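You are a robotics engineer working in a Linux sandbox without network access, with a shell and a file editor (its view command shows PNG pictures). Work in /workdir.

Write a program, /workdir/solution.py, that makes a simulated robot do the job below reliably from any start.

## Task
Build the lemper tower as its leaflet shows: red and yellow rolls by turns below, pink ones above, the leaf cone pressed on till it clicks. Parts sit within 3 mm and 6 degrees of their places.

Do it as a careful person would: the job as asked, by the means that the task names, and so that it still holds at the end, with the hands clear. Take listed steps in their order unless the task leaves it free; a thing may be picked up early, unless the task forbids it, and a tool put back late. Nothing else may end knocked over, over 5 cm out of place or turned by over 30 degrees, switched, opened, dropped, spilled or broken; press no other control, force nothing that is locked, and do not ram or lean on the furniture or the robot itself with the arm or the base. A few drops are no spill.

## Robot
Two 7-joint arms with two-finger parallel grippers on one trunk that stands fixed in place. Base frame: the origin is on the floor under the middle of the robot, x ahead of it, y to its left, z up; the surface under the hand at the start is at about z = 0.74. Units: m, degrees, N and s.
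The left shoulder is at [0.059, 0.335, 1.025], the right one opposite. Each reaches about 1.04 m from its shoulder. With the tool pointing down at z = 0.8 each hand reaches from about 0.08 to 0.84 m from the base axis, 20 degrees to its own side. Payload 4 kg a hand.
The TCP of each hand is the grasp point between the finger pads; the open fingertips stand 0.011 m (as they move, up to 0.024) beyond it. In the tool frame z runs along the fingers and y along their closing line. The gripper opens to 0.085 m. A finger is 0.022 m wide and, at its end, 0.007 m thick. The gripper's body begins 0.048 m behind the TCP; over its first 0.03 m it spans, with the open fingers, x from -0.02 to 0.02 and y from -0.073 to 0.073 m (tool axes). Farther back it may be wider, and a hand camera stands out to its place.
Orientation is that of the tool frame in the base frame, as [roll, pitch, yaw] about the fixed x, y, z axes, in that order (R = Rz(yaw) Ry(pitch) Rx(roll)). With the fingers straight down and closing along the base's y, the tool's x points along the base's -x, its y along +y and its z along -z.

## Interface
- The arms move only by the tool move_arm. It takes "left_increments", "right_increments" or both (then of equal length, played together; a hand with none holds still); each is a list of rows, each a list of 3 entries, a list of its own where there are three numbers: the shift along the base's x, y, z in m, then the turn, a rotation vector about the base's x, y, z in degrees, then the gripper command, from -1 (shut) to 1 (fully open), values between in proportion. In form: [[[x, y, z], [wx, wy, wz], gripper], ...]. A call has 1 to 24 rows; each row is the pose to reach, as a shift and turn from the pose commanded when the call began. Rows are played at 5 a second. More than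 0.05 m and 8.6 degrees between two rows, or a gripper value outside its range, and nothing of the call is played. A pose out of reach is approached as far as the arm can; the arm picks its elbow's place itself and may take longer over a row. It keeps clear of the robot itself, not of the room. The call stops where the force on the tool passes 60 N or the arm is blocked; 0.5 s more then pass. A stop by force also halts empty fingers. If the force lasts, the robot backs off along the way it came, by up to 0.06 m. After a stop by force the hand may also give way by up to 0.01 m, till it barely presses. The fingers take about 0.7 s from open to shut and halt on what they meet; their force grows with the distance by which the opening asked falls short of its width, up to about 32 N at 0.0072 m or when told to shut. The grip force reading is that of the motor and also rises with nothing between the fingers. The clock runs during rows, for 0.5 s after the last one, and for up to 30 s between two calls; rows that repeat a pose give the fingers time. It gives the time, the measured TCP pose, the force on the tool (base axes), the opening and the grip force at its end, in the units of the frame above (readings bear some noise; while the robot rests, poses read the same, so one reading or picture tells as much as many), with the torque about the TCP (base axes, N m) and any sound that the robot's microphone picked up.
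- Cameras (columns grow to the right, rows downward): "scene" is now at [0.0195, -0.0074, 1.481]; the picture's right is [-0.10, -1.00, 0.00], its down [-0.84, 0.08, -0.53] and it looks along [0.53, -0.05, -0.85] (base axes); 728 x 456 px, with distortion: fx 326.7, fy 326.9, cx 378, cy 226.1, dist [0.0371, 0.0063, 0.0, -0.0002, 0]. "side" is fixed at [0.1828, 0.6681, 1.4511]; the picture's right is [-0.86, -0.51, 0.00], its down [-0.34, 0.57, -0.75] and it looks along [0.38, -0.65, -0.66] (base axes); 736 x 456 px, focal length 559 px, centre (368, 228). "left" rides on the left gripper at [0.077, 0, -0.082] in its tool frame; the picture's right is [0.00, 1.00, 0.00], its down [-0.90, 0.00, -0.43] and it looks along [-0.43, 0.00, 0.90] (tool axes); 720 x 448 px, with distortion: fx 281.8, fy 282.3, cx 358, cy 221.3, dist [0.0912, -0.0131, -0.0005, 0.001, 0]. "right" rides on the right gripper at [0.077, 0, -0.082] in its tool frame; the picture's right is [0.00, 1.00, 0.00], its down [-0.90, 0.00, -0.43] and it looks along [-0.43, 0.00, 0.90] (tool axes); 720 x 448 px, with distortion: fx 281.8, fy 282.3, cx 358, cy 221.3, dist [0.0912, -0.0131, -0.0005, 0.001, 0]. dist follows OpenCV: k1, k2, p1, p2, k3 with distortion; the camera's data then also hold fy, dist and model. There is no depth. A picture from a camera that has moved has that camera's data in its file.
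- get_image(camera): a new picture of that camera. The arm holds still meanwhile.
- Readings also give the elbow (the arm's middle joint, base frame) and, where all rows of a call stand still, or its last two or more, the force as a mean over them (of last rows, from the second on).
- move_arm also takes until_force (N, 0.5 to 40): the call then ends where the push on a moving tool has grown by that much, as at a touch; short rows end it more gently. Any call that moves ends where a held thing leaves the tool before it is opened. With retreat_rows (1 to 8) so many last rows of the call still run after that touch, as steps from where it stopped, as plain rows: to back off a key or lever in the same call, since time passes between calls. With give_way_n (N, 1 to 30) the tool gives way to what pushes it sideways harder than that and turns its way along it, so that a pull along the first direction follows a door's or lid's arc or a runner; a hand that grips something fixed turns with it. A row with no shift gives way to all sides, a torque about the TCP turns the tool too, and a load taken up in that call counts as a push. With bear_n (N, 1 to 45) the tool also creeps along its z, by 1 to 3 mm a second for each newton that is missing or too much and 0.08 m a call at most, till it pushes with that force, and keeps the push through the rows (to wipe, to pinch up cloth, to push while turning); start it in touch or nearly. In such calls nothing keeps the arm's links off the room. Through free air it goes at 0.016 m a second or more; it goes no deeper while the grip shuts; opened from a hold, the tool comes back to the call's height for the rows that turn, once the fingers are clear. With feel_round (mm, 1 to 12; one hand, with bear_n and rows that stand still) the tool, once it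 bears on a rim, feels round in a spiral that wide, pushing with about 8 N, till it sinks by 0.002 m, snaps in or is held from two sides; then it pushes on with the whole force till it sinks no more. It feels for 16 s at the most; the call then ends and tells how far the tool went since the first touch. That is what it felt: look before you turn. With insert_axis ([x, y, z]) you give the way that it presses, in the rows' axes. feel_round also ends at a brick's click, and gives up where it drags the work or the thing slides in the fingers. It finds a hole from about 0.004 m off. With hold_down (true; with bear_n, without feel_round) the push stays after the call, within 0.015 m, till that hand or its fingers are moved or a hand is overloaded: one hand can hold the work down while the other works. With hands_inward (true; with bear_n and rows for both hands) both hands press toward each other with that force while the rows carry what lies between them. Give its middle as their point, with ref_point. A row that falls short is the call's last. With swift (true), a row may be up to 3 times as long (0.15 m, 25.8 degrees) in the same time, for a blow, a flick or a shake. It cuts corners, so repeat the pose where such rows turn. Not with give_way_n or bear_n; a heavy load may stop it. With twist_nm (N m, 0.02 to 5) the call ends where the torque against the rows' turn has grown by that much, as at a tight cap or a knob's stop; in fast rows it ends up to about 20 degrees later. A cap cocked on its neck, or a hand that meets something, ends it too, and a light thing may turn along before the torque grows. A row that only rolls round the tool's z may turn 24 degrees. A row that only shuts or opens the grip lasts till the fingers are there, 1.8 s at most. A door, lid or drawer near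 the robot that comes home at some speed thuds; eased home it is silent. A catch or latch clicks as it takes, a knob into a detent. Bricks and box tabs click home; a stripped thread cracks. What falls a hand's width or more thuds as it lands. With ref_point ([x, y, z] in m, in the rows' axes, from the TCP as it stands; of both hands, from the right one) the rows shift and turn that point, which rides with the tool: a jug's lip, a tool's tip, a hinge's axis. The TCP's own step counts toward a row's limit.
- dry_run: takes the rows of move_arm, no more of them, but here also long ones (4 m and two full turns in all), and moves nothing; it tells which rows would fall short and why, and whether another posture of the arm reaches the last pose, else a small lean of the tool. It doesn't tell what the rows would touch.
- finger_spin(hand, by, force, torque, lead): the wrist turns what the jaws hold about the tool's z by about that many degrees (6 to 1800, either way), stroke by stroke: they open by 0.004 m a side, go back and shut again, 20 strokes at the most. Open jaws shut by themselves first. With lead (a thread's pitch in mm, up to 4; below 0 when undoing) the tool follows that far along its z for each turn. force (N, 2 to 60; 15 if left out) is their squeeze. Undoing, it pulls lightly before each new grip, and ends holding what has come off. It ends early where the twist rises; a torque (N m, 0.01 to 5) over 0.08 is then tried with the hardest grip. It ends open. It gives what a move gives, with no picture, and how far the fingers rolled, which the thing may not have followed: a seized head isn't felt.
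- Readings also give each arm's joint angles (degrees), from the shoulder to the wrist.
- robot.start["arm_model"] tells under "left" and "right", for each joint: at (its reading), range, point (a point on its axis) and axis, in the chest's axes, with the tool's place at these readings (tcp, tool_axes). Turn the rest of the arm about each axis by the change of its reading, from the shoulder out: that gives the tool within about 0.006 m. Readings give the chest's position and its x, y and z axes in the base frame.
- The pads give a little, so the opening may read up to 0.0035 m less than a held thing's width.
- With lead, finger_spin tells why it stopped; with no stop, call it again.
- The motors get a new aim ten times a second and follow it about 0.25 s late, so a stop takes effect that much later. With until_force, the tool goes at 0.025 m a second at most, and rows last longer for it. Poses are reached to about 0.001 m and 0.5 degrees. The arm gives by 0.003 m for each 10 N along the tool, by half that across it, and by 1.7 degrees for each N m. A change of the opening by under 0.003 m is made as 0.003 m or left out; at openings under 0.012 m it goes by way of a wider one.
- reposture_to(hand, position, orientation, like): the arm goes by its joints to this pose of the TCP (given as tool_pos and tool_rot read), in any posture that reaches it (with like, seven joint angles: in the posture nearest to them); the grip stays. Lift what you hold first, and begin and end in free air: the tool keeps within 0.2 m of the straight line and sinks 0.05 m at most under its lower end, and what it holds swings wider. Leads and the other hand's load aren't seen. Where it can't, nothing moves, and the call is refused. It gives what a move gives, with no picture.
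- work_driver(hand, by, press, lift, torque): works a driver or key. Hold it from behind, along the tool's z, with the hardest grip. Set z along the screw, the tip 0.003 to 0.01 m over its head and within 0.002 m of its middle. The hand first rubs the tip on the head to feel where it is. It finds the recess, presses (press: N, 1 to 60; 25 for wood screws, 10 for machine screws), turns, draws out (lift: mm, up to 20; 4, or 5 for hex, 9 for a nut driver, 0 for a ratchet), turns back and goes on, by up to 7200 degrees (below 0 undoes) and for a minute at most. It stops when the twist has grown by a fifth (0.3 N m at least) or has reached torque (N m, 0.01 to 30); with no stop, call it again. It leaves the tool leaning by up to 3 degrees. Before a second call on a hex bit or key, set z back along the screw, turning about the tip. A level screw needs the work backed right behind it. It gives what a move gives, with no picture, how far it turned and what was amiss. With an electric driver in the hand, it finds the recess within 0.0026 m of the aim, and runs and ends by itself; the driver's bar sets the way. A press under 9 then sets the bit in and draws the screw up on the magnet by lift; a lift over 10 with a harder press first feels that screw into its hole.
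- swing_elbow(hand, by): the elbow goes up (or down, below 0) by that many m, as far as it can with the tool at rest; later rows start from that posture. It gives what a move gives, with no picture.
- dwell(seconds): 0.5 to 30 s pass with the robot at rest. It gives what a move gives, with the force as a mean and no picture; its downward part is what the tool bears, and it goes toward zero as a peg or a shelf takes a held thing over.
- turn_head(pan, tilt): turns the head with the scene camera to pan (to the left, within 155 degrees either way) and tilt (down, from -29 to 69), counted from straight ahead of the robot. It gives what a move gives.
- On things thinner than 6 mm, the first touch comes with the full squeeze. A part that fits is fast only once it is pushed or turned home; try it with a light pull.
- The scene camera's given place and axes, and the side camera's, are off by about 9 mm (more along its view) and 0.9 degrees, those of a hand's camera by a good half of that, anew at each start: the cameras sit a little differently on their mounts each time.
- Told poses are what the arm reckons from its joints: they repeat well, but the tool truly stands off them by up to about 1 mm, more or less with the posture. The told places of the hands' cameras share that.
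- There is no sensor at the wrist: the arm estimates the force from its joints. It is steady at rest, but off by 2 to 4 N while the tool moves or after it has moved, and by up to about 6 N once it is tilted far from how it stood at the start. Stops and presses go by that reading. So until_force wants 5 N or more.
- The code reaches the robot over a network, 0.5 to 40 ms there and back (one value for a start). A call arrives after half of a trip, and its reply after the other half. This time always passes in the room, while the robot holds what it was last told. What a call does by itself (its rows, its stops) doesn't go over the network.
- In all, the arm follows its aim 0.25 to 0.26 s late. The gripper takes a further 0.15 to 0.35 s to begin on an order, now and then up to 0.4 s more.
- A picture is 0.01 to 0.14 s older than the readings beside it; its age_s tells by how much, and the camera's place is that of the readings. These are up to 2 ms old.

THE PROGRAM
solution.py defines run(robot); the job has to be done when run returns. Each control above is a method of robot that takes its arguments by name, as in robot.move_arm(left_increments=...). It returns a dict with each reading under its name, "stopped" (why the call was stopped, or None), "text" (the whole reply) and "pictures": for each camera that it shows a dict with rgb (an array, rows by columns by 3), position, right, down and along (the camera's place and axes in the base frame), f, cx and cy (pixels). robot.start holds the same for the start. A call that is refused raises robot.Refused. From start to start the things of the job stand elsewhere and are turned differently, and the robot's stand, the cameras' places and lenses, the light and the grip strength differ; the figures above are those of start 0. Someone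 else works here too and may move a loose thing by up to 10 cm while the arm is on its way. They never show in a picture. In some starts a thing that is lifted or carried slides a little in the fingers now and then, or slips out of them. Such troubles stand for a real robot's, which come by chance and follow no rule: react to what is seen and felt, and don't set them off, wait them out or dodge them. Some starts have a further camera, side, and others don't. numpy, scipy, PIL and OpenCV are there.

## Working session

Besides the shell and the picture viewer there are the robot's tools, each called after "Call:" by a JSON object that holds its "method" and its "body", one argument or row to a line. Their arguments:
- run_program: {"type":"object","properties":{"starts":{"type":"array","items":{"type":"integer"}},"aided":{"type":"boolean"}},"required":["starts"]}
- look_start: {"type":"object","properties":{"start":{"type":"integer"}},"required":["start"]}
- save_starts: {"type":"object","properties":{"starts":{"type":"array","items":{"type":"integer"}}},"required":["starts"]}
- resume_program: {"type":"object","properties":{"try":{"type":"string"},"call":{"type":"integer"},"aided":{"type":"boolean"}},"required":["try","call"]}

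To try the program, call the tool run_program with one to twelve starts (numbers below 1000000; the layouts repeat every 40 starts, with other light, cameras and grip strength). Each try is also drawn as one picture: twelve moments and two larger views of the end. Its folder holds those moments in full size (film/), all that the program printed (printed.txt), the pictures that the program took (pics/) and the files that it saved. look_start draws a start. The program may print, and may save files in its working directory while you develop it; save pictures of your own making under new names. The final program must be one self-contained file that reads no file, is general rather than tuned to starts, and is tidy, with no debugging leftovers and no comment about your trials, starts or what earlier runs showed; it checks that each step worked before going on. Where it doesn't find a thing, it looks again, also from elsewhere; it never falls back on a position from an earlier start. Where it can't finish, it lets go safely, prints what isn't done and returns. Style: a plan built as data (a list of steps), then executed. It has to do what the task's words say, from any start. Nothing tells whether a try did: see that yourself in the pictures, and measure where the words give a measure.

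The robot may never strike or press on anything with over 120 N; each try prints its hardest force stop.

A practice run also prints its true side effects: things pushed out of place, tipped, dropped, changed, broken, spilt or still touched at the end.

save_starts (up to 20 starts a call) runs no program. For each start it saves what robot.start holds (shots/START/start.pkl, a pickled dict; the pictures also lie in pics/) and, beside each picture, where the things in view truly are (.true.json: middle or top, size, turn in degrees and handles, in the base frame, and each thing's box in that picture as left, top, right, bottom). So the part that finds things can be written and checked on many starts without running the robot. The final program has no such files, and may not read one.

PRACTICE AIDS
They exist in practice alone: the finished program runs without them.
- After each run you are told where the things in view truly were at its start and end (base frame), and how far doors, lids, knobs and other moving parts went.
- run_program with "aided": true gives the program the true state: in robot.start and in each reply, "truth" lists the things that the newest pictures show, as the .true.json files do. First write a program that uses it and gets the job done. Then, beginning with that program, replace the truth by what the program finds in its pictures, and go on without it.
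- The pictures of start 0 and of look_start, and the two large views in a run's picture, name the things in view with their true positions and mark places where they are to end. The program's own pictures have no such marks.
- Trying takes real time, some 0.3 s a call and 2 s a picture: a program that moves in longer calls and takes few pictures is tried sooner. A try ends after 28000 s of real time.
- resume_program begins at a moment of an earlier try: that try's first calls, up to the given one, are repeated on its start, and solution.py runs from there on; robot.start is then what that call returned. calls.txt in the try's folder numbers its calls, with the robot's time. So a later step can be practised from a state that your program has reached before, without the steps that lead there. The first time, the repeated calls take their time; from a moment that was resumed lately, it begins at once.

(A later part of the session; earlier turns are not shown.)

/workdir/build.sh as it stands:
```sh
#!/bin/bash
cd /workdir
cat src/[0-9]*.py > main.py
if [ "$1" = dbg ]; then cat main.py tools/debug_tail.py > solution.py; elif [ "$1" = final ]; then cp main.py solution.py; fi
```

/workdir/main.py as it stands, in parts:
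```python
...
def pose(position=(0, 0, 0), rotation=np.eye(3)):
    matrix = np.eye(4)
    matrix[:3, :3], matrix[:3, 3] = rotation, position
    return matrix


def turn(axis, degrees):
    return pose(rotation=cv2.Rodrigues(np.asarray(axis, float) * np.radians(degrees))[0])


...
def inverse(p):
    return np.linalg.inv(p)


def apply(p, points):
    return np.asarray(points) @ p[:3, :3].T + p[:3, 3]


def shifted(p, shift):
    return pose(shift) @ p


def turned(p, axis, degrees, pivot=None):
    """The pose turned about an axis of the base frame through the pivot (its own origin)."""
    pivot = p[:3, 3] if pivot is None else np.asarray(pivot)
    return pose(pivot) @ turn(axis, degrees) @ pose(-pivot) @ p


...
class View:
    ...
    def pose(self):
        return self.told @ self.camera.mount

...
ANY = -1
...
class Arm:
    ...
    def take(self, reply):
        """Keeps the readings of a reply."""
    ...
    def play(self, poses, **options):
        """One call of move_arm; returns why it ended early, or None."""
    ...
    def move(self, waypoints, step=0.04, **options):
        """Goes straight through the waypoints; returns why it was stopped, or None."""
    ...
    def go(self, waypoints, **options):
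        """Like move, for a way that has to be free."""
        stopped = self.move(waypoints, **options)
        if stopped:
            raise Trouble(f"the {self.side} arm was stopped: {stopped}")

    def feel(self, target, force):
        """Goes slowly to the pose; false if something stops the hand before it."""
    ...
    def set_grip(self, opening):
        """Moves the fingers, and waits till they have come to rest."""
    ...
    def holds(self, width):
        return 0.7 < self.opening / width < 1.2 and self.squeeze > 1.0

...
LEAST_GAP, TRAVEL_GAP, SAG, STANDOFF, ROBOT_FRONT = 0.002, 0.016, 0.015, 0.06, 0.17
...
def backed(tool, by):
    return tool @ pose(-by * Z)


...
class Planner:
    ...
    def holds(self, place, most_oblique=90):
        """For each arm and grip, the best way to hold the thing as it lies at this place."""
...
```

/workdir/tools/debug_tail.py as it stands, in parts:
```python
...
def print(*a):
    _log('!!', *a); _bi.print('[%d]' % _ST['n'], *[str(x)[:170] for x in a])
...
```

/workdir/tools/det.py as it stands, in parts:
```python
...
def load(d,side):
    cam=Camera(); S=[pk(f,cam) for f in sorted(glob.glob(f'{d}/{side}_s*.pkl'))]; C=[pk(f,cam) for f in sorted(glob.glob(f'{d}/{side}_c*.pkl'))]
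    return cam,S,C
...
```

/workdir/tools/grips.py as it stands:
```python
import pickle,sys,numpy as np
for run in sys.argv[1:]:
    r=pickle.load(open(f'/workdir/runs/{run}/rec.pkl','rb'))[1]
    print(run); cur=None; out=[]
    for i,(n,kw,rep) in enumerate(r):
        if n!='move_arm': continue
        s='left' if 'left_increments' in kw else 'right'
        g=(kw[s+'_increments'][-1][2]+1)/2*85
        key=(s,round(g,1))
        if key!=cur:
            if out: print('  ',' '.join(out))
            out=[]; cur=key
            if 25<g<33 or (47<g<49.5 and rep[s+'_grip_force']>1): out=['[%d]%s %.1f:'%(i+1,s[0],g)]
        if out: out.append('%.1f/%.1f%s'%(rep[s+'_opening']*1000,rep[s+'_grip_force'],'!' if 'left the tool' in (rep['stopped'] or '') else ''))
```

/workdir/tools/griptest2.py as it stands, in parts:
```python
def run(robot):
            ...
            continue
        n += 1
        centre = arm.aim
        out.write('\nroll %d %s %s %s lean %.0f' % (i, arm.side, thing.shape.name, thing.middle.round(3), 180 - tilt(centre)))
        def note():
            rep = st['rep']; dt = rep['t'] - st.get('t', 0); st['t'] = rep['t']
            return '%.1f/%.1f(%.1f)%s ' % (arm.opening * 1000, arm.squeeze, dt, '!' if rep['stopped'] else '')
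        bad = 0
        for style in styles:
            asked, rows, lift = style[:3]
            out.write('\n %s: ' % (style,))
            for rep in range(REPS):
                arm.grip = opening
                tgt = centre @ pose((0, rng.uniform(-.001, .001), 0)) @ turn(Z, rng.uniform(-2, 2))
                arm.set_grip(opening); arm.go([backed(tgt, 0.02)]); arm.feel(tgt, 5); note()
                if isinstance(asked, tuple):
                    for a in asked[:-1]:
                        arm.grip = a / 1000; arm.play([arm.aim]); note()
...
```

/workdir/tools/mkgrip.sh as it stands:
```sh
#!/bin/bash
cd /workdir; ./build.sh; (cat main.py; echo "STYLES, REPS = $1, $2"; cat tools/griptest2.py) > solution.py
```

```bash
cd /workdir && cat > solution.py <<'E'
import numpy as np, time, pickle
def run(robot):
    out=open('grips.txt','w'); K=[]
    def show(tag,r):
        out.write('%s t=%s op=%s sq=%s %s\n'%(tag,r.get('t'),r.get('right_opening'),r.get('right_grip_force'),(r.get('stopped') or '')[:60])); out.flush()
    g=lambda mm: 2*mm/85-1
    o=[0,0,0]; s=1
    for k in range(7):
        s=-s
        r=robot.move_arm(right_increments=[[o,o,g(30.8)]],left_increments=[[[0,0,0.01*s],o,1]]); show('close',r)
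        seq=[]
        for j in range(24):
            p=robot.get_image(camera='right')['pictures']['right']; seq.append((p['age_s'],p['rgb'][130:330,230:490].copy())); time.sleep(0.03)
        K.append(seq)
        r=robot.dwell(seconds=0.5); show('dwell',r)
        r=robot.move_arm(right_increments=[[o,o,g(52)]]*3); show('open',r)
    pickle.dump(K,open('k.pkl','wb'))
E
```

```text
(no output)
```

Call:
{"method": "resume_program", "body": {
  "try": "021_start22",
  "call": 51
}}

```text
start 22: the program ran to its end; ended at 181 s after 189 calls; force stops 0; side effects: lt roll0 broken; picture: runs/025_start22/film.png
truly, at the start (base frame, m): tower base middle [0.63, -0.096, 0.816], turned -91.0 degrees; bamboo spacer middle [0.504, -0.492, 0.778], turned 156.0 degrees; upper tier middle [0.627, -0.336, 0.773], turned -91.0 degrees; red party roll middle [0.549, 0.106, 0.766], turned -4.0 degrees; yellow party roll middle [0.521, 0.243, 0.766], turned 106.0 degrees; red party roll middle [0.611, 0.311, 0.766], turned 169.0 degrees; yellow party roll middle [0.712, 0.31, 0.766], turned 9.0 degrees; red party roll middle [0.716, 0.191, 0.766], turned -102.0 degrees; yellow party roll middle [0.637, 0.106, 0.766], turned -8.0 degrees; pink party roll middle [0.528, 0.328, 0.766], turned -24.0 degrees; pink party roll middle [0.634, 0.174, 0.766], turned -95.0 degrees; pink party roll middle [0.716, 0.088, 0.766], turned -89.0 degrees; leaf cone middle [0.719, -0.508, 0.762], turned 33.0 degrees; tower parts board middle [0.63, -0.096, 0.744], turned -91.0 degrees
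truly, at the end (base frame, m): tower base middle [0.63, -0.096, 0.816], turned -91.0 degrees; bamboo spacer middle [0.504, -0.492, 0.778], turned 156.0 degrees; upper tier middle [0.627, -0.336, 0.773], turned -91.0 degrees; red party roll middle [0.549, 0.107, 0.766], turned -4.0 degrees; yellow party roll middle [0.521, 0.243, 0.766], turned 106.0 degrees; red party roll middle [0.611, 0.311, 0.766], turned 169.0 degrees; yellow party roll middle [0.712, 0.31, 0.766], turned 9.0 degrees; red party roll middle [0.716, 0.191, 0.766], turned -102.0 degrees; yellow party roll middle [0.637, 0.106, 0.766], turned -8.0 degrees; pink party roll middle [0.528, 0.328, 0.766], turned -24.0 degrees; pink party roll middle [0.634, 0.174, 0.766], turned -95.0 degrees; pink party roll middle [0.716, 0.088, 0.766], turned -89.0 degrees; leaf cone middle [0.719, -0.508, 0.762], turned 33.0 degrees; tower parts board middle [0.63, -0.096, 0.744], turned -91.0 degrees; tower leaflet middle [0.938, -0.026, 0.873], turned -89.0 degrees
```

```bash
cd /workdir && cat runs/025_start22/grips.txt; python3 - <<'E'
import pickle,numpy as np,cv2
K=pickle.load(open('runs/025_start22/k.pkl','rb'))
ims=[K[0][j][1] for j in (0,3,6,23)]
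cv2.imwrite('view/a.png',np.hstack(ims)[...,::-1])
print([a for a,_ in K[0]])
E
```

```text
close t=143.5 op=0.0308 sq=8.0 
dwell t=146.1 op=0.0319 sq=1.6 
open t=147.6 op=0.0524 sq=0.1 
close t=148.9 op=0.0312 sq=1.0 
dwell t=151.5 op=0.0312 sq=1.4 
open t=153.2 op=0.0519 sq=0.0 
close t=154.4 op=0.0299 sq=2.8 
dwell t=157.1 op=0.0299 sq=1.7 
open t=158.6 op=0.0528 sq=0.1 
close t=159.8 op=0.0312 sq=1.2 
dwell t=162.5 op=0.0312 sq=1.7 
open t=164.2 op=0.0519 sq=0.0 
close t=165.6 op=0.0255 sq=13.0 
dwell t=168.2 op=0.0317 sq=0.8 
open t=169.7 op=0.0524 sq=0.1 
close t=171.0 op=0.0312 sq=1.3 
dwell t=173.6 op=0.0312 sq=0.6 
open t=175.3 op=0.0519 sq=0.1 
close t=176.5 op=0.0297 sq=2.1 
dwell t=179.1 op=0.0297 sq=1.9 
open t=180.9 op=0.0524 sq=0.0 
[0.043, 0.046, 0.049, 0.043, 0.046, 0.039, 0.042, 0.035, 0.039, 0.032, 0.035, 0.028, 0.031, 0.025, 0.028, 0.054, 0.024, 0.051, 0.054, 0.047, 0.027, 0.054, 0.023, 0.05]
```

View /workdir/view/a.png

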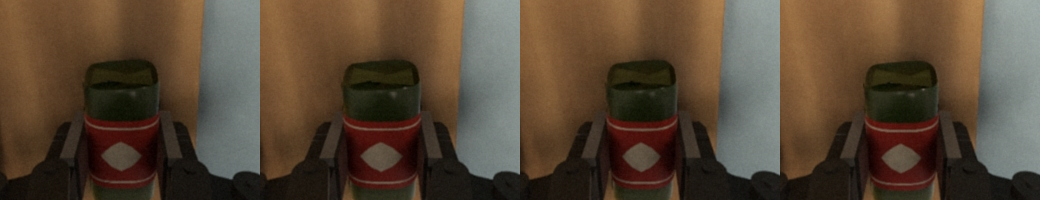

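```bash
cd /workdir && python3 - <<'E'
import pickle,numpy as np,cv2
K=pickle.load(open('runs/025_start22/k.pkl','rb'))
cols=[]
for seq in K:
    k=np.array([im[128:134,50:200].mean(0) for a,im in seq])
    cols.append(cv2.resize(np.clip(k*2,0,255).astype(np.uint8),None,fx=2,fy=10,interpolation=cv2.INTER_NEAREST))
cols.append(cols[0]*0)
cv2.imwrite('view/a.png',np.vstack([np.hstack(cols[:4]),np.hstack(cols[4:])])[...,::-1])
E
```

```text
(no output)
```

View /workdir/view/a.png

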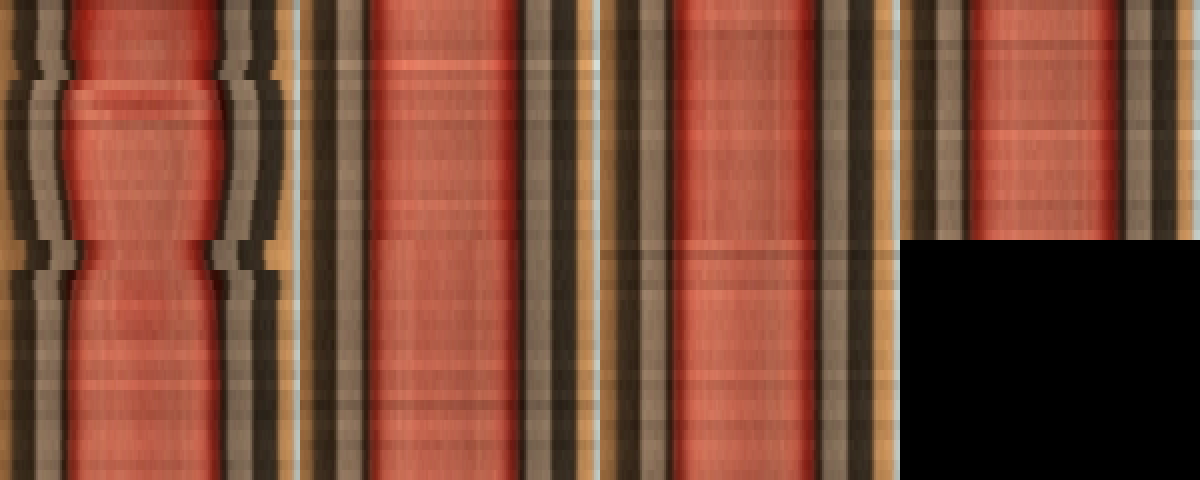

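```bash
cd /workdir && cat > solution.py <<'E'
import numpy as np, time, pickle
def run(robot):
    out=open('grips.txt','w'); K=[]
    def show(tag,r):
        out.write('%s t=%s op=%s sq=%s %s\n'%(tag,r.get('t'),r.get('right_opening'),r.get('right_grip_force'),(r.get('stopped') or '')[:60])); out.flush()
    g=lambda mm: 2*mm/85-1
    o=[0,0,0]; s=1
    for k in range(8):
        r=robot.move_arm(right_increments=[[[0.0025,0,0],o,g(30.8)]]); show('close',r)
        seq=[]
        for j in range(32):
            p=robot.get_image(camera='right')['pictures']['right']; seq.append((p['age_s'],p['rgb'][130:330,230:490].copy()))
        K.append(seq)
        r=robot.dwell(seconds=0.5); show('dwell',r)
        r=robot.move_arm(right_increments=[[o,o,g(52)]]*2+[[[-0.0025,0,0],o,g(52)]]*2); show('open',r)
    pickle.dump(K,open('k.pkl','wb'))
E
cat > tools/kymo.py <<'E'
import pickle,numpy as np,cv2,sys
K=pickle.load(open(f'/workdir/runs/{sys.argv[1]}/k.pkl','rb'))
cols=[]
for seq in K:
    k=np.array([im[128:134,40:210].mean(0) for a,im in seq])
    cols.append(cv2.resize(np.clip(k*2,0,255).astype(np.uint8),None,fx=1.8,fy=9,interpolation=cv2.INTER_NEAREST))
while len(cols)%4: cols.append(cols[0]*0)
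cv2.imwrite('/workdir/view/a.png',np.vstack([np.vstack([np.hstack(cols[i:i+4]),np.zeros((6,cols[0].shape[1]*4,3),np.uint8)]) for i in range(0,len(cols),4)])[...,::-1])
E
```

```text
(no output)
```

Call:
{"method": "resume_program", "body": {
  "try": "021_start22",
  "call": 51
}}

```text
start 22: the program ran to its end; ended at 185 s after 280 calls; force stops 0; side effects: lt roll0 broken; picture: runs/026_start22/film.png
truly, at the start (base frame, m): tower base middle [0.63, -0.096, 0.816], turned -91.0 degrees; bamboo spacer middle [0.504, -0.492, 0.778], turned 156.0 degrees; upper tier middle [0.627, -0.336, 0.773], turned -91.0 degrees; red party roll middle [0.549, 0.106, 0.766], turned -4.0 degrees; yellow party roll middle [0.521, 0.243, 0.766], turned 106.0 degrees; red party roll middle [0.611, 0.311, 0.766], turned 169.0 degrees; yellow party roll middle [0.712, 0.31, 0.766], turned 9.0 degrees; red party roll middle [0.716, 0.191, 0.766], turned -102.0 degrees; yellow party roll middle [0.637, 0.106, 0.766], turned -8.0 degrees; pink party roll middle [0.528, 0.328, 0.766], turned -24.0 degrees; pink party roll middle [0.634, 0.174, 0.766], turned -95.0 degrees; pink party roll middle [0.716, 0.088, 0.766], turned -89.0 degrees; leaf cone middle [0.719, -0.508, 0.762], turned 33.0 degrees; tower parts board middle [0.63, -0.096, 0.744], turned -91.0 degrees
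truly, at the end (base frame, m): tower base middle [0.63, -0.096, 0.816], turned -91.0 degrees; bamboo spacer middle [0.504, -0.492, 0.778], turned 156.0 degrees; upper tier middle [0.627, -0.336, 0.773], turned -91.0 degrees; red party roll middle [0.552, 0.106, 0.766], turned -4.0 degrees; yellow party roll middle [0.521, 0.243, 0.766], turned 106.0 degrees; red party roll middle [0.611, 0.311, 0.766], turned 169.0 degrees; yellow party roll middle [0.712, 0.31, 0.766], turned 9.0 degrees; red party roll middle [0.716, 0.191, 0.766], turned -102.0 degrees; yellow party roll middle [0.637, 0.106, 0.766], turned -8.0 degrees; pink party roll middle [0.528, 0.328, 0.766], turned -24.0 degrees; pink party roll middle [0.634, 0.174, 0.766], turned -95.0 degrees; pink party roll middle [0.716, 0.088, 0.766], turned -89.0 degrees; leaf cone middle [0.719, -0.508, 0.762], turned 33.0 degrees; tower parts board middle [0.63, -0.096, 0.744], turned -91.0 degrees; tower leaflet middle [0.938, -0.026, 0.873], turned -89.0 degrees
```

```bash
cd /workdir && cat runs/026_start22/grips.txt | paste - - - ; python3 tools/kymo.py 026_start22
```

```text
close t=143.5 op=0.0317 sq=5.9 	dwell t=145.6 op=0.0299 sq=1.5 	open t=147.3 op=0.0519 sq=0.2 
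close t=148.6 op=0.0299 sq=2.0 	dwell t=150.7 op=0.0299 sq=2.0 	open t=152.6 op=0.0519 sq=0.1 
close t=153.9 op=0.0299 sq=2.2 	dwell t=156.0 op=0.0299 sq=2.2 	open t=157.9 op=0.0519 sq=0.0 
close t=159.2 op=0.026 sq=13.6 	dwell t=161.3 op=0.0299 sq=1.2 	open t=163.0 op=0.0519 sq=0.0 
close t=165.0 op=0.0312 sq=0.2 stopped in row 1 (right hand): the held thing left the tool;	dwell t=167.1 op=0.0317 sq=1.3 	open t=169.6 op=0.0524 sq=0.1 
close t=170.8 op=0.0312 sq=1.3 	dwell t=172.9 op=0.0308 sq=0.8 	open t=174.7 op=0.0519 sq=0.0 
close t=175.9 op=0.0317 sq=1.5 	dwell t=178.0 op=0.0317 sq=1.6 	open t=179.9 op=0.0524 sq=0.0 
close t=181.2 op=0.0297 sq=2.1 	dwell t=183.3 op=0.0297 sq=1.6 	open t=185.2 op=0.0524 sq=0.1 
```

View /workdir/view/a.png

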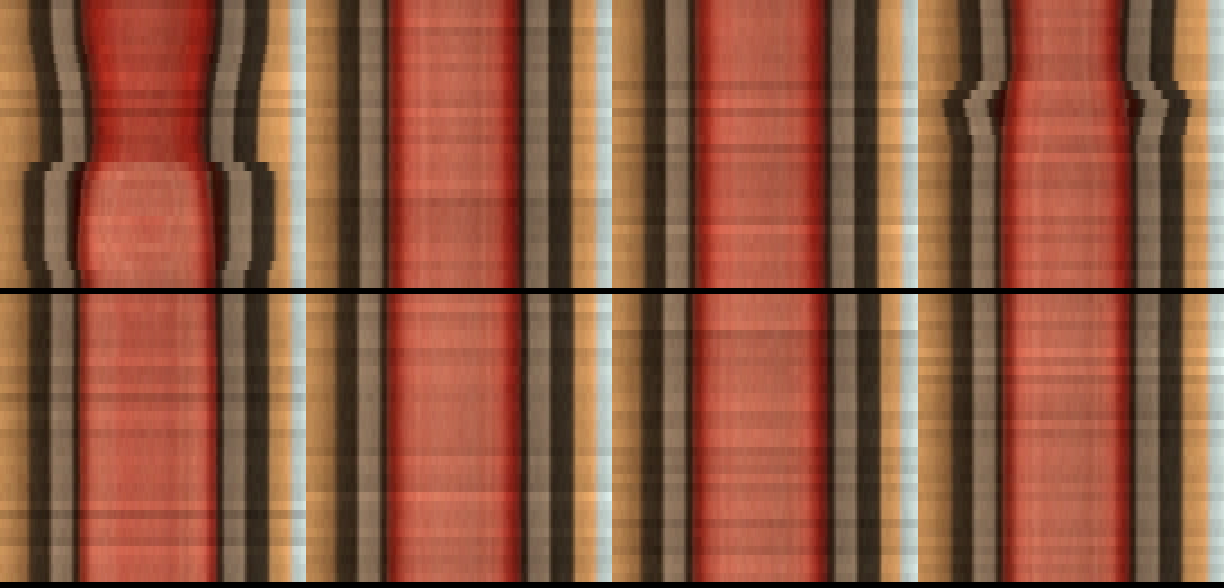

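```bash
cd /workdir
python3 - <<'E'
s=open('tools/griptest2.py').read()
i=s.index("        bad = 0\n        for style")
s=s[:i]+'''        def loc():
            T = st['rep'].get('truth'); T = T['things'] if isinstance(T, dict) else T
            t = min((t for t in T if 'roll' in t['name']), key=lambda t: np.linalg.norm(np.array(t['centre']) - arm.tool[:3, 3]))
            return np.r_[apply(inverse(arm.tool), t['centre']) * 1000, t['tilt']]
        for style in styles:
            out.write('\\n %s: ' % (style[0],))
            for rep in range(REPS):
                tgt = centre @ pose((0, rng.uniform(-.001, .001), 0)) @ turn(Z, rng.uniform(-2, 2))
                arm.set_grip(opening); arm.go([backed(tgt, 0.02)]); arm.feel(tgt, 5); note()
                arm.grip = style[0] / 1000
                line = ''
                for _ in range(4):
                    gap = arm.opening; stopped = arm.play([arm.aim] * 3); line += note()
                    if not stopped and abs(gap - arm.opening) < 0.0006: break
                a = loc()
                if rep % 2 == 0:
                    here = arm.aim; up = shifted(here, .07 * Z); far = shifted(turned(up, Z, 30), (0, -.1 * arm.outward, .02))
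                    for way, step in (([shifted(here, .03 * Z)], .015), ([up, far], .03), ([up, shifted(here, .01 * Z)], .03)):
                        for _ in range(3):
                            if not arm.move(way, step=step): break
                            line += 'STOP'
                    d = loc() - a
                    line += '-> %.1f/%.1f d%s' % (arm.opening * 1000, arm.squeeze, d.round(0).astype(int))
                    if np.abs(d[:3]).max() > 8: out.write(line + ' LOST'); break
                    arm.move([shifted(here, max(0, d[2]) / 1000 * Z)], step=.01); note()
                    centre = centre @ pose((d[0] / 1000, 0, 0))
                out.write('\\n    ' + line); out.flush()
        arm.set_grip(opening); arm.go([backed(arm.aim, STANDOFF)])
'''
open('tools/griptest3.py','w').write(s)
E
sed -i 's#tools/griptest2.py#tools/griptest${3:-2}.py#' tools/mkgrip.sh; tools/mkgrip.sh "[[(37,3,0)],[(36.3,3,0)],[(35.6,3,0)]]" 8 3
```

```text
(no output)
```

Call:
{"method": "run_program", "body": {
  "starts": [22],
  "aided": true
}}

```text
start 22: the program crashed; ended at 613 s after 330 calls; force stops 0; side effects: none; picture: runs/027_start22/film.png
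truly, at the start (base frame, m): tower base middle [0.63, -0.096, 0.816], turned -91.0 degrees; bamboo spacer middle [0.504, -0.492, 0.778], turned 156.0 degrees; upper tier middle [0.627, -0.336, 0.773], turned -91.0 degrees; red party roll middle [0.549, 0.106, 0.766], turned -4.0 degrees; yellow party roll middle [0.521, 0.243, 0.766], turned 106.0 degrees; red party roll middle [0.611, 0.311, 0.766], turned 169.0 degrees; yellow party roll middle [0.712, 0.31, 0.766], turned 9.0 degrees; red party roll middle [0.716, 0.191, 0.766], turned -102.0 degrees; yellow party roll middle [0.637, 0.106, 0.766], turned -8.0 degrees; pink party roll middle [0.528, 0.328, 0.766], turned -24.0 degrees; pink party roll middle [0.634, 0.174, 0.766], turned -95.0 degrees; pink party roll middle [0.716, 0.088, 0.766], turned -89.0 degrees; leaf cone middle [0.719, -0.508, 0.762], turned 33.0 degrees; tower parts board middle [0.63, -0.096, 0.744], turned -91.0 degrees
truly, at the end (base frame, m): tower base middle [0.63, -0.096, 0.816], turned -91.0 degrees; bamboo spacer middle [0.504, -0.492, 0.778], turned 156.0 degrees; upper tier middle [0.627, -0.336, 0.773], turned -91.0 degrees; red party roll middle [0.55, 0.109, 0.766], turned -3.0 degrees; yellow party roll middle [0.521, 0.244, 0.766], turned 108.0 degrees; red party roll middle [0.612, 0.312, 0.766], turned 169.0 degrees; yellow party roll middle [0.711, 0.312, 0.766], turned 8.0 degrees; red party roll middle [0.718, 0.191, 0.766], turned -104.0 degrees; yellow party roll middle [0.644, 0.069, 0.765], turned 1.0 degrees; pink party roll middle [0.528, 0.328, 0.766], turned -24.0 degrees; pink party roll middle [0.634, 0.174, 0.766], turned -95.0 degrees; pink party roll middle [0.716, 0.088, 0.766], turned -89.0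 degrees; leaf cone middle [0.719, -0.508, 0.762], turned 33.0 degrees; tower parts board middle [0.63, -0.096, 0.744], turned -91.0 degrees; tower leaflet middle [0.938, -0.026, 0.873], turned -89.0 degrees
Traceback (most recent call last):
  File "solution.py", line 1980, in run
    arm.set_grip(opening); arm.go([backed(arm.aim, STANDOFF)])
                           ~~~~~~^^^^^^^^^^^^^^^^^^^^^^^^^^^^^
  File "solution.py", line 1129, in go
    raise Trouble(f"the {self.side} arm was stopped: {stopped}")
<run_path>.Trouble: the left arm was stopped: it fell short of the pose
```

```bash
cd /workdir && cat runs/027_start22/grips.txt | sed 's/  */ /g' | tr -d '\n' | sed 's/roll \([0-9]\)/\nroll \1/g'
```

```text
roll 0 right red roll [0.55 0.108 0.766] lean 1 37:  37.6/0.9(1.6) 37.6/0.8(1.1) -> 37.6/0.8 d[0 0 5 0] 38.1/0.8(1.5) 38.1/0.8(1.1)  37.6/0.9(1.6) 37.2/1.7(1.1) -> 37.2/0.2 d[0 1 3 0] 37.6/1.3(1.5) 37.6/1.0(1.1)  38.1/1.0(1.7) 38.1/1.1(1.1) -> 38.1/0.7 d[0 0 3 0] 37.2/0.8(1.5) 37.2/1.2(1.1)  37.6/0.7(1.6) 37.6/1.4(1.1) -> 37.6/1.3 d[0 1 5 0] 38.1/1.2(1.6) 38.1/1.0(1.1) 
roll 1 left red roll [0.611 0.311 0.766] lean 0 36.3: 36.7/0.5(1.5) 36.7/1.0(1.1) -> 37.2/2.4 d[ 1 1 13 0] LOST
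roll 2 left red roll [0.717 0.191 0.766] lean 1 35.6:  35.2/1.2(1.8) 35.2/1.7(1.1) -> 35.2/2.0 d[0 0 0 0] 35.2/1.7(1.5) 35.2/1.6(1.2)  35.6/1.1(1.7) 35.6/1.5(1.1) -> 35.2/1.4 d[0 0 0 0] 35.6/1.0(1.5) 35.6/1.1(1.1)  36.1/0.9(1.8) 36.1/1.5(1.1) -> 36.1/1.0 d[0 0 0 0] 35.2/1.7(1.5) 35.2/1.6(1.2)  35.6/1.2(1.5) 36.1/1.3(1.1) -> 35.6/0.9 d[0 0 0 0] 36.1/0.7(1.5) 36.1/0.6(1.2) 
roll 3 left yellow roll [0.709 0.31 0.766] lean 1 37:  37.2/0.9(1.5) 37.2/0.7(1.1) -> 37.2/0.5 d[-1 0 4 1] 37.6/0.3(1.5) 37.6/0.7(1.1)  35.6/1.5(1.7) 35.6/1.8(1.1) -> 35.6/1.5 d[0 0 0 0] 35.6/1.2(1.5) 35.6/1.6(1.2)  37.6/0.6(1.5) 37.6/0.4(1.2) -> 38.1/0.6 d[-1 0 2 1] 37.2/0.5(1.6) 37.2/0.4(1.1)  37.2/0.0(1.6) 37.2/0.6(1.1) -> 37.6/0.9 d[-1 0 4 1] 37.6/0.3(2.0) 37.6/0.7(1.1) 
roll 4 left yellow roll [0.52 0.244 0.766] lean 1 36.3:  36.3/0.0(2.1)! 36.7/1.3(1.1) -> 36.7/0.9 d[0 0 2 0] 36.7/0.9(1.5) 36.7/0.6(1.2) 36.7/0.2(1.7) 36.7/0.0(1.2) -> 36.7/0.0 d[ 1 0 10 0] LOST
roll 5 left yellow roll [0.638 0.105 0.766] lean 1 35.6:  36.1/0.9(1.6) 36.1/1.0(1.1) -> 36.1/0.8 d[0 0 0 0] 35.2/1.3(1.8) 35.2/1.8(1.1)  35.2/1.6(2.0) 35.2/1.8(1.1) -> 35.2/0.9 d[0 0 0 0] 35.2/1.9(1.8) 35.2/1.7(1.1)  35.6/1.6(1.7) 35.2/1.2(1.2) -> 35.2/1.0 d[-1 0 -1 0] 35.6/1.2(1.5) 35.6/1.2(1.1) 36.1/1.4(1.6) 36.1/0.8(1.1) STOPSTOP-> 37.6/2.8 d[ 36 -12 19 2] LOST
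```

```bash
cd /workdir && python3 - <<'E'
s=open('tools/griptest2.py').read()
i=s.index("        bad = 0\n        for style")
s=s[:i]+'''        sign = 1
        try:
          for rep in range(REPS):
            k = (rep + n) % len(styles); seq, dy, dyaw = styles[k]
            if dy or dyaw: sign = -sign
            tgt = centre @ pose((0, sign * dy / 1000, 0)) @ turn(Z, sign * dyaw)
            arm.set_grip(opening); arm.move([backed(tgt, 0.01)]); arm.feel(tgt, 5); note()
            rows = [[[0, 0, 0], [0, 0, 0], 2 * a / 85 - 1] for a in seq]
            r = b.arms[0].robot.move_arm(**{arm.side + '_increments': rows}); arm.take(r); arm.grip = seq[-1] / 1000
            if r['stopped']: arm.aim = arm.tool
            line = note(); arm.play([arm.aim] * 2); line += note()
            if '!' in line or arm.squeeze > 7: arm.play([arm.aim] * 4); line += note()
            centre = tgt
            out.write('\\n S%d %s' % (k, line)); out.flush()
          arm.set_grip(opening); arm.move([backed(arm.aim, STANDOFF)])
        except Trouble: pass
'''
open('tools/griptest4.py','w').write(s)
open('tools/gstat.py','w').write('''import sys,re,collections
for run in sys.argv[1:]:
    S=collections.defaultdict(list); first=None
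    for l in open(f'/workdir/runs/{run}/grips.txt'):
        if l.startswith('roll'): roll=l.split()[1]
        m=re.match(r' S(\\d+) (.*)',l)
        if m:
            v=[(float(a),float(b),float(c),bool(d)) for a,b,c,d in re.findall(r'([\\d.]+)/([\\d.]+)\\(([\\d.]+)\\)(!?)',m[2])]
            bad=any(x[3] for x in v) or abs(v[0][0]-v[-1][0])>1.1 or abs(v[0][1]-v[-1][1])>2.2 or v[0][2]>2.15
            S[m[1]].append((bad,roll,m[2],v))
    print(run)
    for k in sorted(S):
        ok=[x[3][-1] for x in S[k] if not x[0]]
        print(' S'+k,sum(x[0] for x in S[k]),'of',len(S[k]),'steady',' '.join('%.1f/%.1f'%x[:2] for x in ok[::3]))
        for x in S[k]:
            if x[0]: print('      r'+x[1],x[2])
''')
E
tools/mkgrip.sh "[[((30.8,)*3,0,0),((30.8,)*3,2.5,0),((30.8,)*3,0,5),((30.8,32.2,32.2),0,0)]]" 16 4
```

```text
(no output)
```

Call:
{"method": "run_program", "body": {
  "starts": [22],
  "aided": true
}}

```text
start 22: the program ran to its end; ended at 1288 s after 846 calls; force stops 0; side effects: lt roll0 broken; lt roll1 broken; lt roll2 broken; lt roll3 broken; lt roll4 broken; lt roll5 broken; picture: runs/028_start22/film.png
truly, at the start (base frame, m): tower base middle [0.63, -0.096, 0.816], turned -91.0 degrees; bamboo spacer middle [0.504, -0.492, 0.778], turned 156.0 degrees; upper tier middle [0.627, -0.336, 0.773], turned -91.0 degrees; red party roll middle [0.549, 0.106, 0.766], turned -4.0 degrees; yellow party roll middle [0.521, 0.243, 0.766], turned 106.0 degrees; red party roll middle [0.611, 0.311, 0.766], turned 169.0 degrees; yellow party roll middle [0.712, 0.31, 0.766], turned 9.0 degrees; red party roll middle [0.716, 0.191, 0.766], turned -102.0 degrees; yellow party roll middle [0.637, 0.106, 0.766], turned -8.0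 degrees; pink party roll middle [0.528, 0.328, 0.766], turned -24.0 degrees; pink party roll middle [0.634, 0.174, 0.766], turned -95.0 degrees; pink party roll middle [0.716, 0.088, 0.766], turned -89.0 degrees; leaf cone middle [0.719, -0.508, 0.762], turned 33.0 degrees; tower parts board middle [0.63, -0.096, 0.744], turned -91.0 degrees
truly, at the end (base frame, m): tower base middle [0.63, -0.096, 0.816], turned -91.0 degrees; bamboo spacer middle [0.504, -0.492, 0.778], turned 156.0 degrees; upper tier middle [0.627, -0.336, 0.773], turned -91.0 degrees; red party roll middle [0.559, 0.105, 0.766], turned -24.0 degrees; yellow party roll middle [0.52, 0.253, 0.766], turned 86.0 degrees; red party roll middle [0.621, 0.308, 0.766], turned -171.0 degrees; yellow party roll middle [0.72, 0.309, 0.766], turned -11.0 degrees; red party roll middle [0.72, 0.2, 0.766], turned -122.0 degrees; yellow party roll middle [0.627, 0.102, 0.766], turned 12.0 degrees; pink party roll middle [0.519, 0.334, 0.766], turned -44.0 degrees; pink party roll middle [0.636, 0.184, 0.766], turned -115.0 degrees; pink party roll middle [0.72, 0.098, 0.766], turned -109.0 degrees; leaf cone middle [0.719, -0.508, 0.762], turned 33.0 degrees; tower parts board middle [0.63, -0.096, 0.744], turned -91.0 degrees; tower leaflet middle [0.938, -0.026, 0.873], turned -89.0 degrees
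```

```bash
cd /workdir && python3 tools/gstat.py 028_start22
```

```text
028_start22
 S0 7 of 36 steady 30.4/1.6 31.2/1.5 32.3/5.4 32.3/4.5 30.8/2.6 31.7/0.6 31.2/1.5 32.3/3.8 30.8/0.8 31.2/0.7
      r1 31.2/0.1(1.8)! 31.7/1.2(1.0) 31.7/0.5(1.3) 
      r1 31.2/0.1(2.1)! 31.7/0.8(0.9) 31.7/0.1(1.3) 
      r2 31.7/1.5(1.6) 33.2/0.0(1.7)! 31.2/1.8(1.3) 
      r5 31.2/0.4(2.3) 37.6/1.7(0.7)! 30.4/17.0(2.8) 
      r6 31.2/0.1(2.1)! 30.8/0.9(0.9) 30.8/0.6(1.3) 
      r7 31.9/4.6(2.4)! 31.9/4.6(0.9) 31.9/4.0(1.4) 
      r7 31.7/0.7(2.0)! 31.2/1.0(0.9) 31.2/0.9(1.3) 
 S1 12 of 36 steady 29.9/1.4 30.8/1.1 30.8/1.6 30.8/2.5 29.7/1.7 31.2/1.8 30.8/0.5 29.9/1.5
      r0 26.4/14.2(1.7) 31.7/1.2(0.7)! 31.2/0.9(1.3) 
      r0 31.2/0.6(2.1)! 30.8/0.7(0.9) 31.2/0.9(1.3) 
      r0 30.8/1.0(1.9)! 30.8/0.8(0.9) 30.8/1.3(1.3) 
      r1 31.2/0.6(1.9)! 30.8/0.8(0.9) 30.8/1.2(1.4) 
      r2 32.8/5.1(2.5)! 31.7/1.6(1.0) 31.7/2.2(1.3) 
      r4 30.8/0.5(2.1)! 31.2/0.8(0.9) 31.2/0.7(1.3) 
      r5 26.0/12.2(2.2)! 31.2/1.7(1.0) 31.2/1.3(1.3) 
      r5 31.2/1.2(2.0)! 31.2/1.2(0.9) 31.2/1.2(1.3) 
      r6 31.7/2.5(2.6)! 32.3/3.5(0.9) 32.3/3.4(1.3) 
      r7 31.7/1.2(2.6)! 31.2/1.1(0.9) 31.2/1.2(1.3) 
      r8 33.7/6.6(2.4)! 31.7/0.0(1.3)! 31.7/1.0(1.3) 
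      r8 31.2/0.6(2.0)! 31.2/1.7(0.9) 31.2/0.9(1.3) 
 S2 10 of 36 steady 30.4/1.4 31.2/1.3 31.7/2.4 32.8/4.4 31.2/2.4 31.2/0.9 31.2/1.4 30.4/2.1 30.4/1.5
      r1 26.8/15.4(1.7) 31.7/0.6(0.8)! 31.7/0.7(1.4) 
      r1 31.2/0.8(2.0)! 31.2/0.7(1.0) 31.2/2.0(1.3) 
      r1 31.2/1.2(2.4)! 30.8/1.2(0.9) 30.8/1.0(1.3) 
      r4 33.2/5.9(2.4)! 34.3/0.6(1.7)! 31.2/1.8(2.1) 
      r5 31.2/1.7(1.9)! 31.2/1.4(0.9) 31.2/1.6(1.3) 
      r6 32.8/5.1(2.4)! 31.7/0.4(1.4)! 31.7/1.1(1.3) 
      r6 31.2/0.1(2.1)! 31.7/0.7(0.9) 31.7/0.8(1.3) 
      r7 31.7/1.1(1.9)! 31.7/0.6(1.0) 31.2/1.2(1.3) 
      r7 31.2/1.0(2.0)! 30.8/1.3(0.9) 30.8/1.2(1.3) 
      r8 31.2/0.0(1.9)! 31.7/0.4(1.0) 31.7/1.0(1.3) 
 S3 7 of 36 steady 30.8/1.1 32.3/0.9 32.8/3.8 32.8/0.9 30.8/2.6 31.7/1.1 31.7/0.5 31.9/6.5 31.2/1.3 31.2/0.5
      r0 33.2/0.1(2.5) 33.2/0.0(0.9) 
      r0 32.8/0.0(2.3) 32.8/0.0(0.9) 
      r1 33.2/0.1(2.2) 33.2/0.0(0.9) 
      r4 33.2/0.1(2.3) 33.7/0.1(0.9) 
      r7 33.7/0.1(2.2) 33.7/0.1(0.9) 
      r7 33.7/0.2(2.2) 33.7/0.1(1.0) 
      r7 33.2/0.1(2.2) 33.2/0.1(1.0) 
```

```bash
cd /workdir && tools/mkgrip.sh "[[((32,33.3,33.3),0,0),((32,33.3,33.3),1,0),((32,33.3,33.3),0,2)]]" 12 4
```

```text
(no output)
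```

Call:
{"method": "run_program", "body": {
  "starts": [22],
  "aided": true
}}

```text
start 22: the program ran to its end; ended at 985 s after 639 calls; force stops 0; side effects: lt roll0 broken; lt roll1 broken; lt roll2 broken; lt roll6 broken; lt roll7 broken; lt roll8 broken; picture: runs/029_start22/film.png
truly, at the start (base frame, m): tower base middle [0.63, -0.096, 0.816], turned -91.0 degrees; bamboo spacer middle [0.504, -0.492, 0.778], turned 156.0 degrees; upper tier middle [0.627, -0.336, 0.773], turned -91.0 degrees; red party roll middle [0.549, 0.106, 0.766], turned -4.0 degrees; yellow party roll middle [0.521, 0.243, 0.766], turned 106.0 degrees; red party roll middle [0.611, 0.311, 0.766], turned 169.0 degrees; yellow party roll middle [0.712, 0.31, 0.766], turned 9.0 degrees; red party roll middle [0.716, 0.191, 0.766], turned -102.0 degrees; yellow party roll middle [0.637, 0.106, 0.766], turned -8.0 degrees; pink party roll middle [0.528, 0.328, 0.766], turned -24.0 degrees; pink party roll middle [0.634, 0.174, 0.766], turned -95.0 degrees; pink party roll middle [0.716, 0.088, 0.766], turned -89.0 degrees; leaf cone middle [0.719, -0.508, 0.762], turned 33.0 degrees; tower parts board middle [0.63, -0.096, 0.744], turned -91.0 degrees
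truly, at the end (base frame, m): tower base middle [0.63, -0.096, 0.816], turned -91.0 degrees; bamboo spacer middle [0.504, -0.492, 0.778], turned 156.0 degrees; upper tier middle [0.627, -0.336, 0.773], turned -91.0 degrees; red party roll middle [0.545, 0.107, 0.766], turned -11.0 degrees; yellow party roll middle [0.524, 0.241, 0.766], turned 114.0 degrees; red party roll middle [0.615, 0.31, 0.766], turned 177.0 degrees; yellow party roll middle [0.715, 0.309, 0.766], turned 1.0 degrees; red party roll middle [0.69, 0.237, 0.766], turned -118.0 degrees; yellow party roll middle [0.64, 0.101, 0.766], turned -15.0 degrees; pink party roll middle [0.523, 0.327, 0.766], turned -33.0 degrees; pink party roll middle [0.633, 0.178, 0.766], turned -103.0 degrees; pink party roll middle [0.716, 0.085, 0.766], turned -81.0 degrees; leaf cone middle [0.719, -0.508, 0.762], turned 33.0 degrees; tower parts board middle [0.63, -0.096, 0.744], turned -91.0 degrees; tower leaflet middle [0.938, -0.026, 0.873], turned -89.0 degrees
```

```bash
cd /workdir && sed 's/ S[0-9]//; s/ \([0-9.]*\/[0-9.]*\)([0-9.]*) $/>\1/' runs/029_start22/grips.txt | tr -d '\n' | sed 's/roll \([0-9]\)/\nroll \1/g'
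```

```text
roll 0 right red roll [0.55  0.107 0.766] lean 1 33.7/3.2(1.5)>33.7/2.8 33.7/2.6(1.5)>33.7/3.2 33.7/3.3(1.6)>33.7/2.9 33.7/2.4(1.5)>33.7/3.5 34.1/0.9(2.3)>34.1/1.4 32.3/1.2(1.7)>32.3/1.5 31.9/1.9(1.7)>31.9/2.3 32.3/1.6(1.7)>32.3/1.4 32.8/0.9(1.6)>32.8/0.4 32.3/1.7(1.5)>32.3/1.8 34.3/0.0(2.2) 31.7/18.7(1.4) 33.7/0.1(0.6)!  31.9/2.1(1.9)>31.9/1.8
roll 1 left red roll [0.611 0.311 0.766] lean 1 33.7/3.2(1.5)>33.7/3.1 32.8/3.8(1.9)>32.8/4.1 33.7/2.6(1.5)>33.7/3.2 34.8/8.4(2.2) 33.7/0.2(1.6)!>34.1/1.3 32.8/1.5(1.8)>32.8/1.1 31.9/2.0(1.7)>31.9/2.2 32.3/1.5(1.7)>32.3/0.9 34.3/0.0(2.2)>32.3/2.5 31.9/1.1(2.0)>31.9/2.0 32.3/1.2(1.5)>32.3/1.6 32.8/1.0(1.5)>32.8/0.8 32.3/1.9(1.5)>32.3/1.7
roll 2 left red roll [0.715 0.19  0.767] lean 1 32.3/3.9(2.0)>32.3/4.2 33.7/3.1(1.5)>33.7/3.6 34.3/0.7(1.9)! 34.1/0.9(1.0)>34.1/1.1 32.3/2.1(1.5)>32.3/1.9 31.9/1.9(1.7)>31.9/2.2 32.3/1.9(1.5)>32.3/1.5 31.9/1.8(2.0)>31.9/1.6 32.3/1.8(1.7)>32.3/2.2 31.9/2.5(1.7)>31.9/2.4 32.8/1.4(1.9)>32.8/1.5 31.9/2.0(2.0)>31.9/2.6 32.8/2.2(1.7)>32.8/1.3
roll 3 left yellow roll [0.709 0.31  0.766] lean 1 32.3/4.7(1.7)>32.3/4.6 33.7/3.4(1.7)>33.7/3.4 32.8/4.2(1.9)>32.8/4.3 32.3/4.1(1.9)>32.3/4.3 33.7/3.0(1.7)>33.7/3.3 32.3/4.4(1.9)>32.3/4.2 33.7/2.7(2.0)>33.7/3.2 32.8/4.1(1.7)>32.8/3.8 33.2/3.7(1.9)>33.2/3.8 34.1/1.1(2.1)>34.1/1.1 32.3/1.3(1.7)>32.8/1.8 31.9/1.9(1.7)>31.9/1.9
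roll 4 left yellow roll [0.52  0.244 0.766] lean 1 40.7/1.5(2.0)>33.7/1.2 32.3/1.7(1.5)>32.3/2.3 32.8/1.8(1.6)>33.2/1.3 34.1/0.6(2.0)>34.1/1.2 32.3/1.5(1.7)>32.3/1.1 34.3/0.1(2.3)>34.3/0.0 31.9/0.9(1.6)>31.9/1.6 32.3/1.7(1.5)>32.3/0.8 34.3/0.0(2.4)>34.3/0.1 31.9/1.1(1.6)>31.9/1.8 32.3/1.3(2.0)>32.3/1.1 34.3/0.0(2.2)>34.3/0.1
roll 5 left yellow roll [0.638 0.105 0.766] lean 1 33.2/3.5(1.8)>33.2/3.7 34.3/1.1(2.0)>34.1/0.0 32.8/1.9(1.7)>32.8/1.4 32.3/2.0(1.5)>32.3/2.1 33.2/1.5(1.6)>33.2/2.2 32.8/1.6(1.5)>32.8/1.9 34.1/1.1(2.0)>34.1/0.5 32.8/2.0(1.5)>32.8/1.0 32.3/1.7(1.6)>32.3/2.1 32.8/1.4(1.5)>32.8/1.3 34.3/0.8(2.0)>34.1/0.8 32.8/2.1(1.8)>32.8/2.4
roll 6 left pink roll [0.528 0.328 0.766] lean 1 34.1/1.8(2.1)>34.1/1.5 32.3/1.6(1.7)>32.3/1.2 31.9/1.4(1.6)>31.9/1.2 32.8/0.9(1.5)>32.8/1.2 33.2/1.4(1.5)>33.2/0.9 32.3/1.9(1.5)>32.8/1.4 31.9/2.4(2.0)>31.9/1.7 32.3/1.6(1.5)>32.3/1.2 31.9/2.1(1.9)>31.9/2.0 32.3/1.6(1.5)>32.3/2.0 32.8/0.7(1.6)>32.8/0.9 32.3/1.6(1.5)>32.3/1.8
roll 7 left pink roll [0.715 0.086 0.766] lean 1 33.7/2.6(1.7)>33.7/3.3 33.7/2.6(1.5)>33.7/2.7 31.9/5.0(2.0)>32.3/4.8 33.7/0.1(2.0)>33.7/0.9 32.8/1.2(1.5)>32.8/1.6 32.3/1.5(1.5)>32.3/1.3 32.8/1.0(1.5)>32.8/1.0 34.1/0.0(2.0)>34.1/0.5 32.3/1.1(1.7)>32.3/1.3 34.3/0.1(2.6)>34.1/1.9 32.3/1.4(1.8)>32.3/1.2 32.8/1.0(1.5)>32.8/1.1
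roll 8 left pink roll [0.631 0.176 0.766] lean 2 33.7/0.1(2.0)>34.1/0.4 32.3/1.2(1.7)>32.3/1.6 34.8/0.1(2.5)>33.7/6.4 31.9/2.0(1.8)>31.9/1.7 32.3/1.9(1.5)>32.3/1.5 31.9/2.2(1.7)>31.9/1.4 32.8/1.3(1.7)>32.8/1.3 31.9/2.2(2.0)>31.9/1.8 33.7/0.3(2.0)>34.1/0.1 32.3/1.6(1.7)>32.3/1.1 33.2/0.2(2.6)>33.2/0.6 32.3/0.6(1.6)>32.3/0.9
```

```bash
cd /workdir
tools/mkgrip.sh "[[((35.4,)*3,0,0),((35.4,)*3,1,1)],[((34.8,)*3,0,0),((34.8,)*3,1,1)],[((34.2,)*3,0,0),((34.2,)*3,1,1)]]" 16 4; cat > tools/gshow.sh <<'E'
#!/bin/bash
for r in "$@"; do sed 's/ S[0-9]//; s/([01]\.[0-9])//g; s/ \([0-9.]*\/[0-9.]*\) $//' /workdir/runs/$r/grips.txt | tr -d '\n' | sed 's/roll \([0-9]\)/\nroll \1/g'; done
E
chmod +x tools/gshow.sh
```

```text
(no output)
```

Call:
{"method": "run_program", "body": {
  "starts": [22],
  "aided": true
}}

```text
start 22: the program ran to its end; ended at 1118 s after 747 calls; force stops 1, the hardest at 60 N; side effects: none; picture: runs/030_start22/film.png
truly, at the start (base frame, m): tower base middle [0.63, -0.096, 0.816], turned -91.0 degrees; bamboo spacer middle [0.504, -0.492, 0.778], turned 156.0 degrees; upper tier middle [0.627, -0.336, 0.773], turned -91.0 degrees; red party roll middle [0.549, 0.106, 0.766], turned -4.0 degrees; yellow party roll middle [0.521, 0.243, 0.766], turned 106.0 degrees; red party roll middle [0.611, 0.311, 0.766], turned 169.0 degrees; yellow party roll middle [0.712, 0.31, 0.766], turned 9.0 degrees; red party roll middle [0.716, 0.191, 0.766], turned -102.0 degrees; yellow party roll middle [0.637, 0.106, 0.766], turned -8.0 degrees; pink party roll middle [0.528, 0.328, 0.766], turned -24.0 degrees; pink party roll middle [0.634, 0.174, 0.766], turned -95.0 degrees; pink party roll middle [0.716, 0.088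, 0.766], turned -89.0 degrees; leaf cone middle [0.719, -0.508, 0.762], turned 33.0 degrees; tower parts board middle [0.63, -0.096, 0.744], turned -91.0 degrees
truly, at the end (base frame, m): tower base middle [0.63, -0.096, 0.816], turned -91.0 degrees; bamboo spacer middle [0.504, -0.492, 0.778], turned 156.0 degrees; upper tier middle [0.627, -0.336, 0.773], turned -91.0 degrees; red party roll middle [0.549, 0.106, 0.766], turned -4.0 degrees; yellow party roll middle [0.521, 0.244, 0.766], turned 106.0 degrees; red party roll middle [0.61, 0.309, 0.766], turned 169.0 degrees; yellow party roll middle [0.711, 0.309, 0.766], turned 9.0 degrees; red party roll middle [0.717, 0.191, 0.766], turned -103.0 degrees; yellow party roll middle [0.636, 0.108, 0.766], turned -8.0 degrees; pink party roll middle [0.527, 0.326, 0.766], turned -25.0 degrees; pink party roll middle [0.634, 0.174, 0.766], turned -95.0 degrees; pink party roll middle [0.715, 0.089, 0.766], turned -89.0 degrees; leaf cone middle [0.719, -0.508, 0.762], turned 33.0 degrees; tower parts board middle [0.63, -0.096, 0.744], turned -91.0 degrees; tower leaflet middle [0.938, -0.026, 0.873], turned -89.0 degrees
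```

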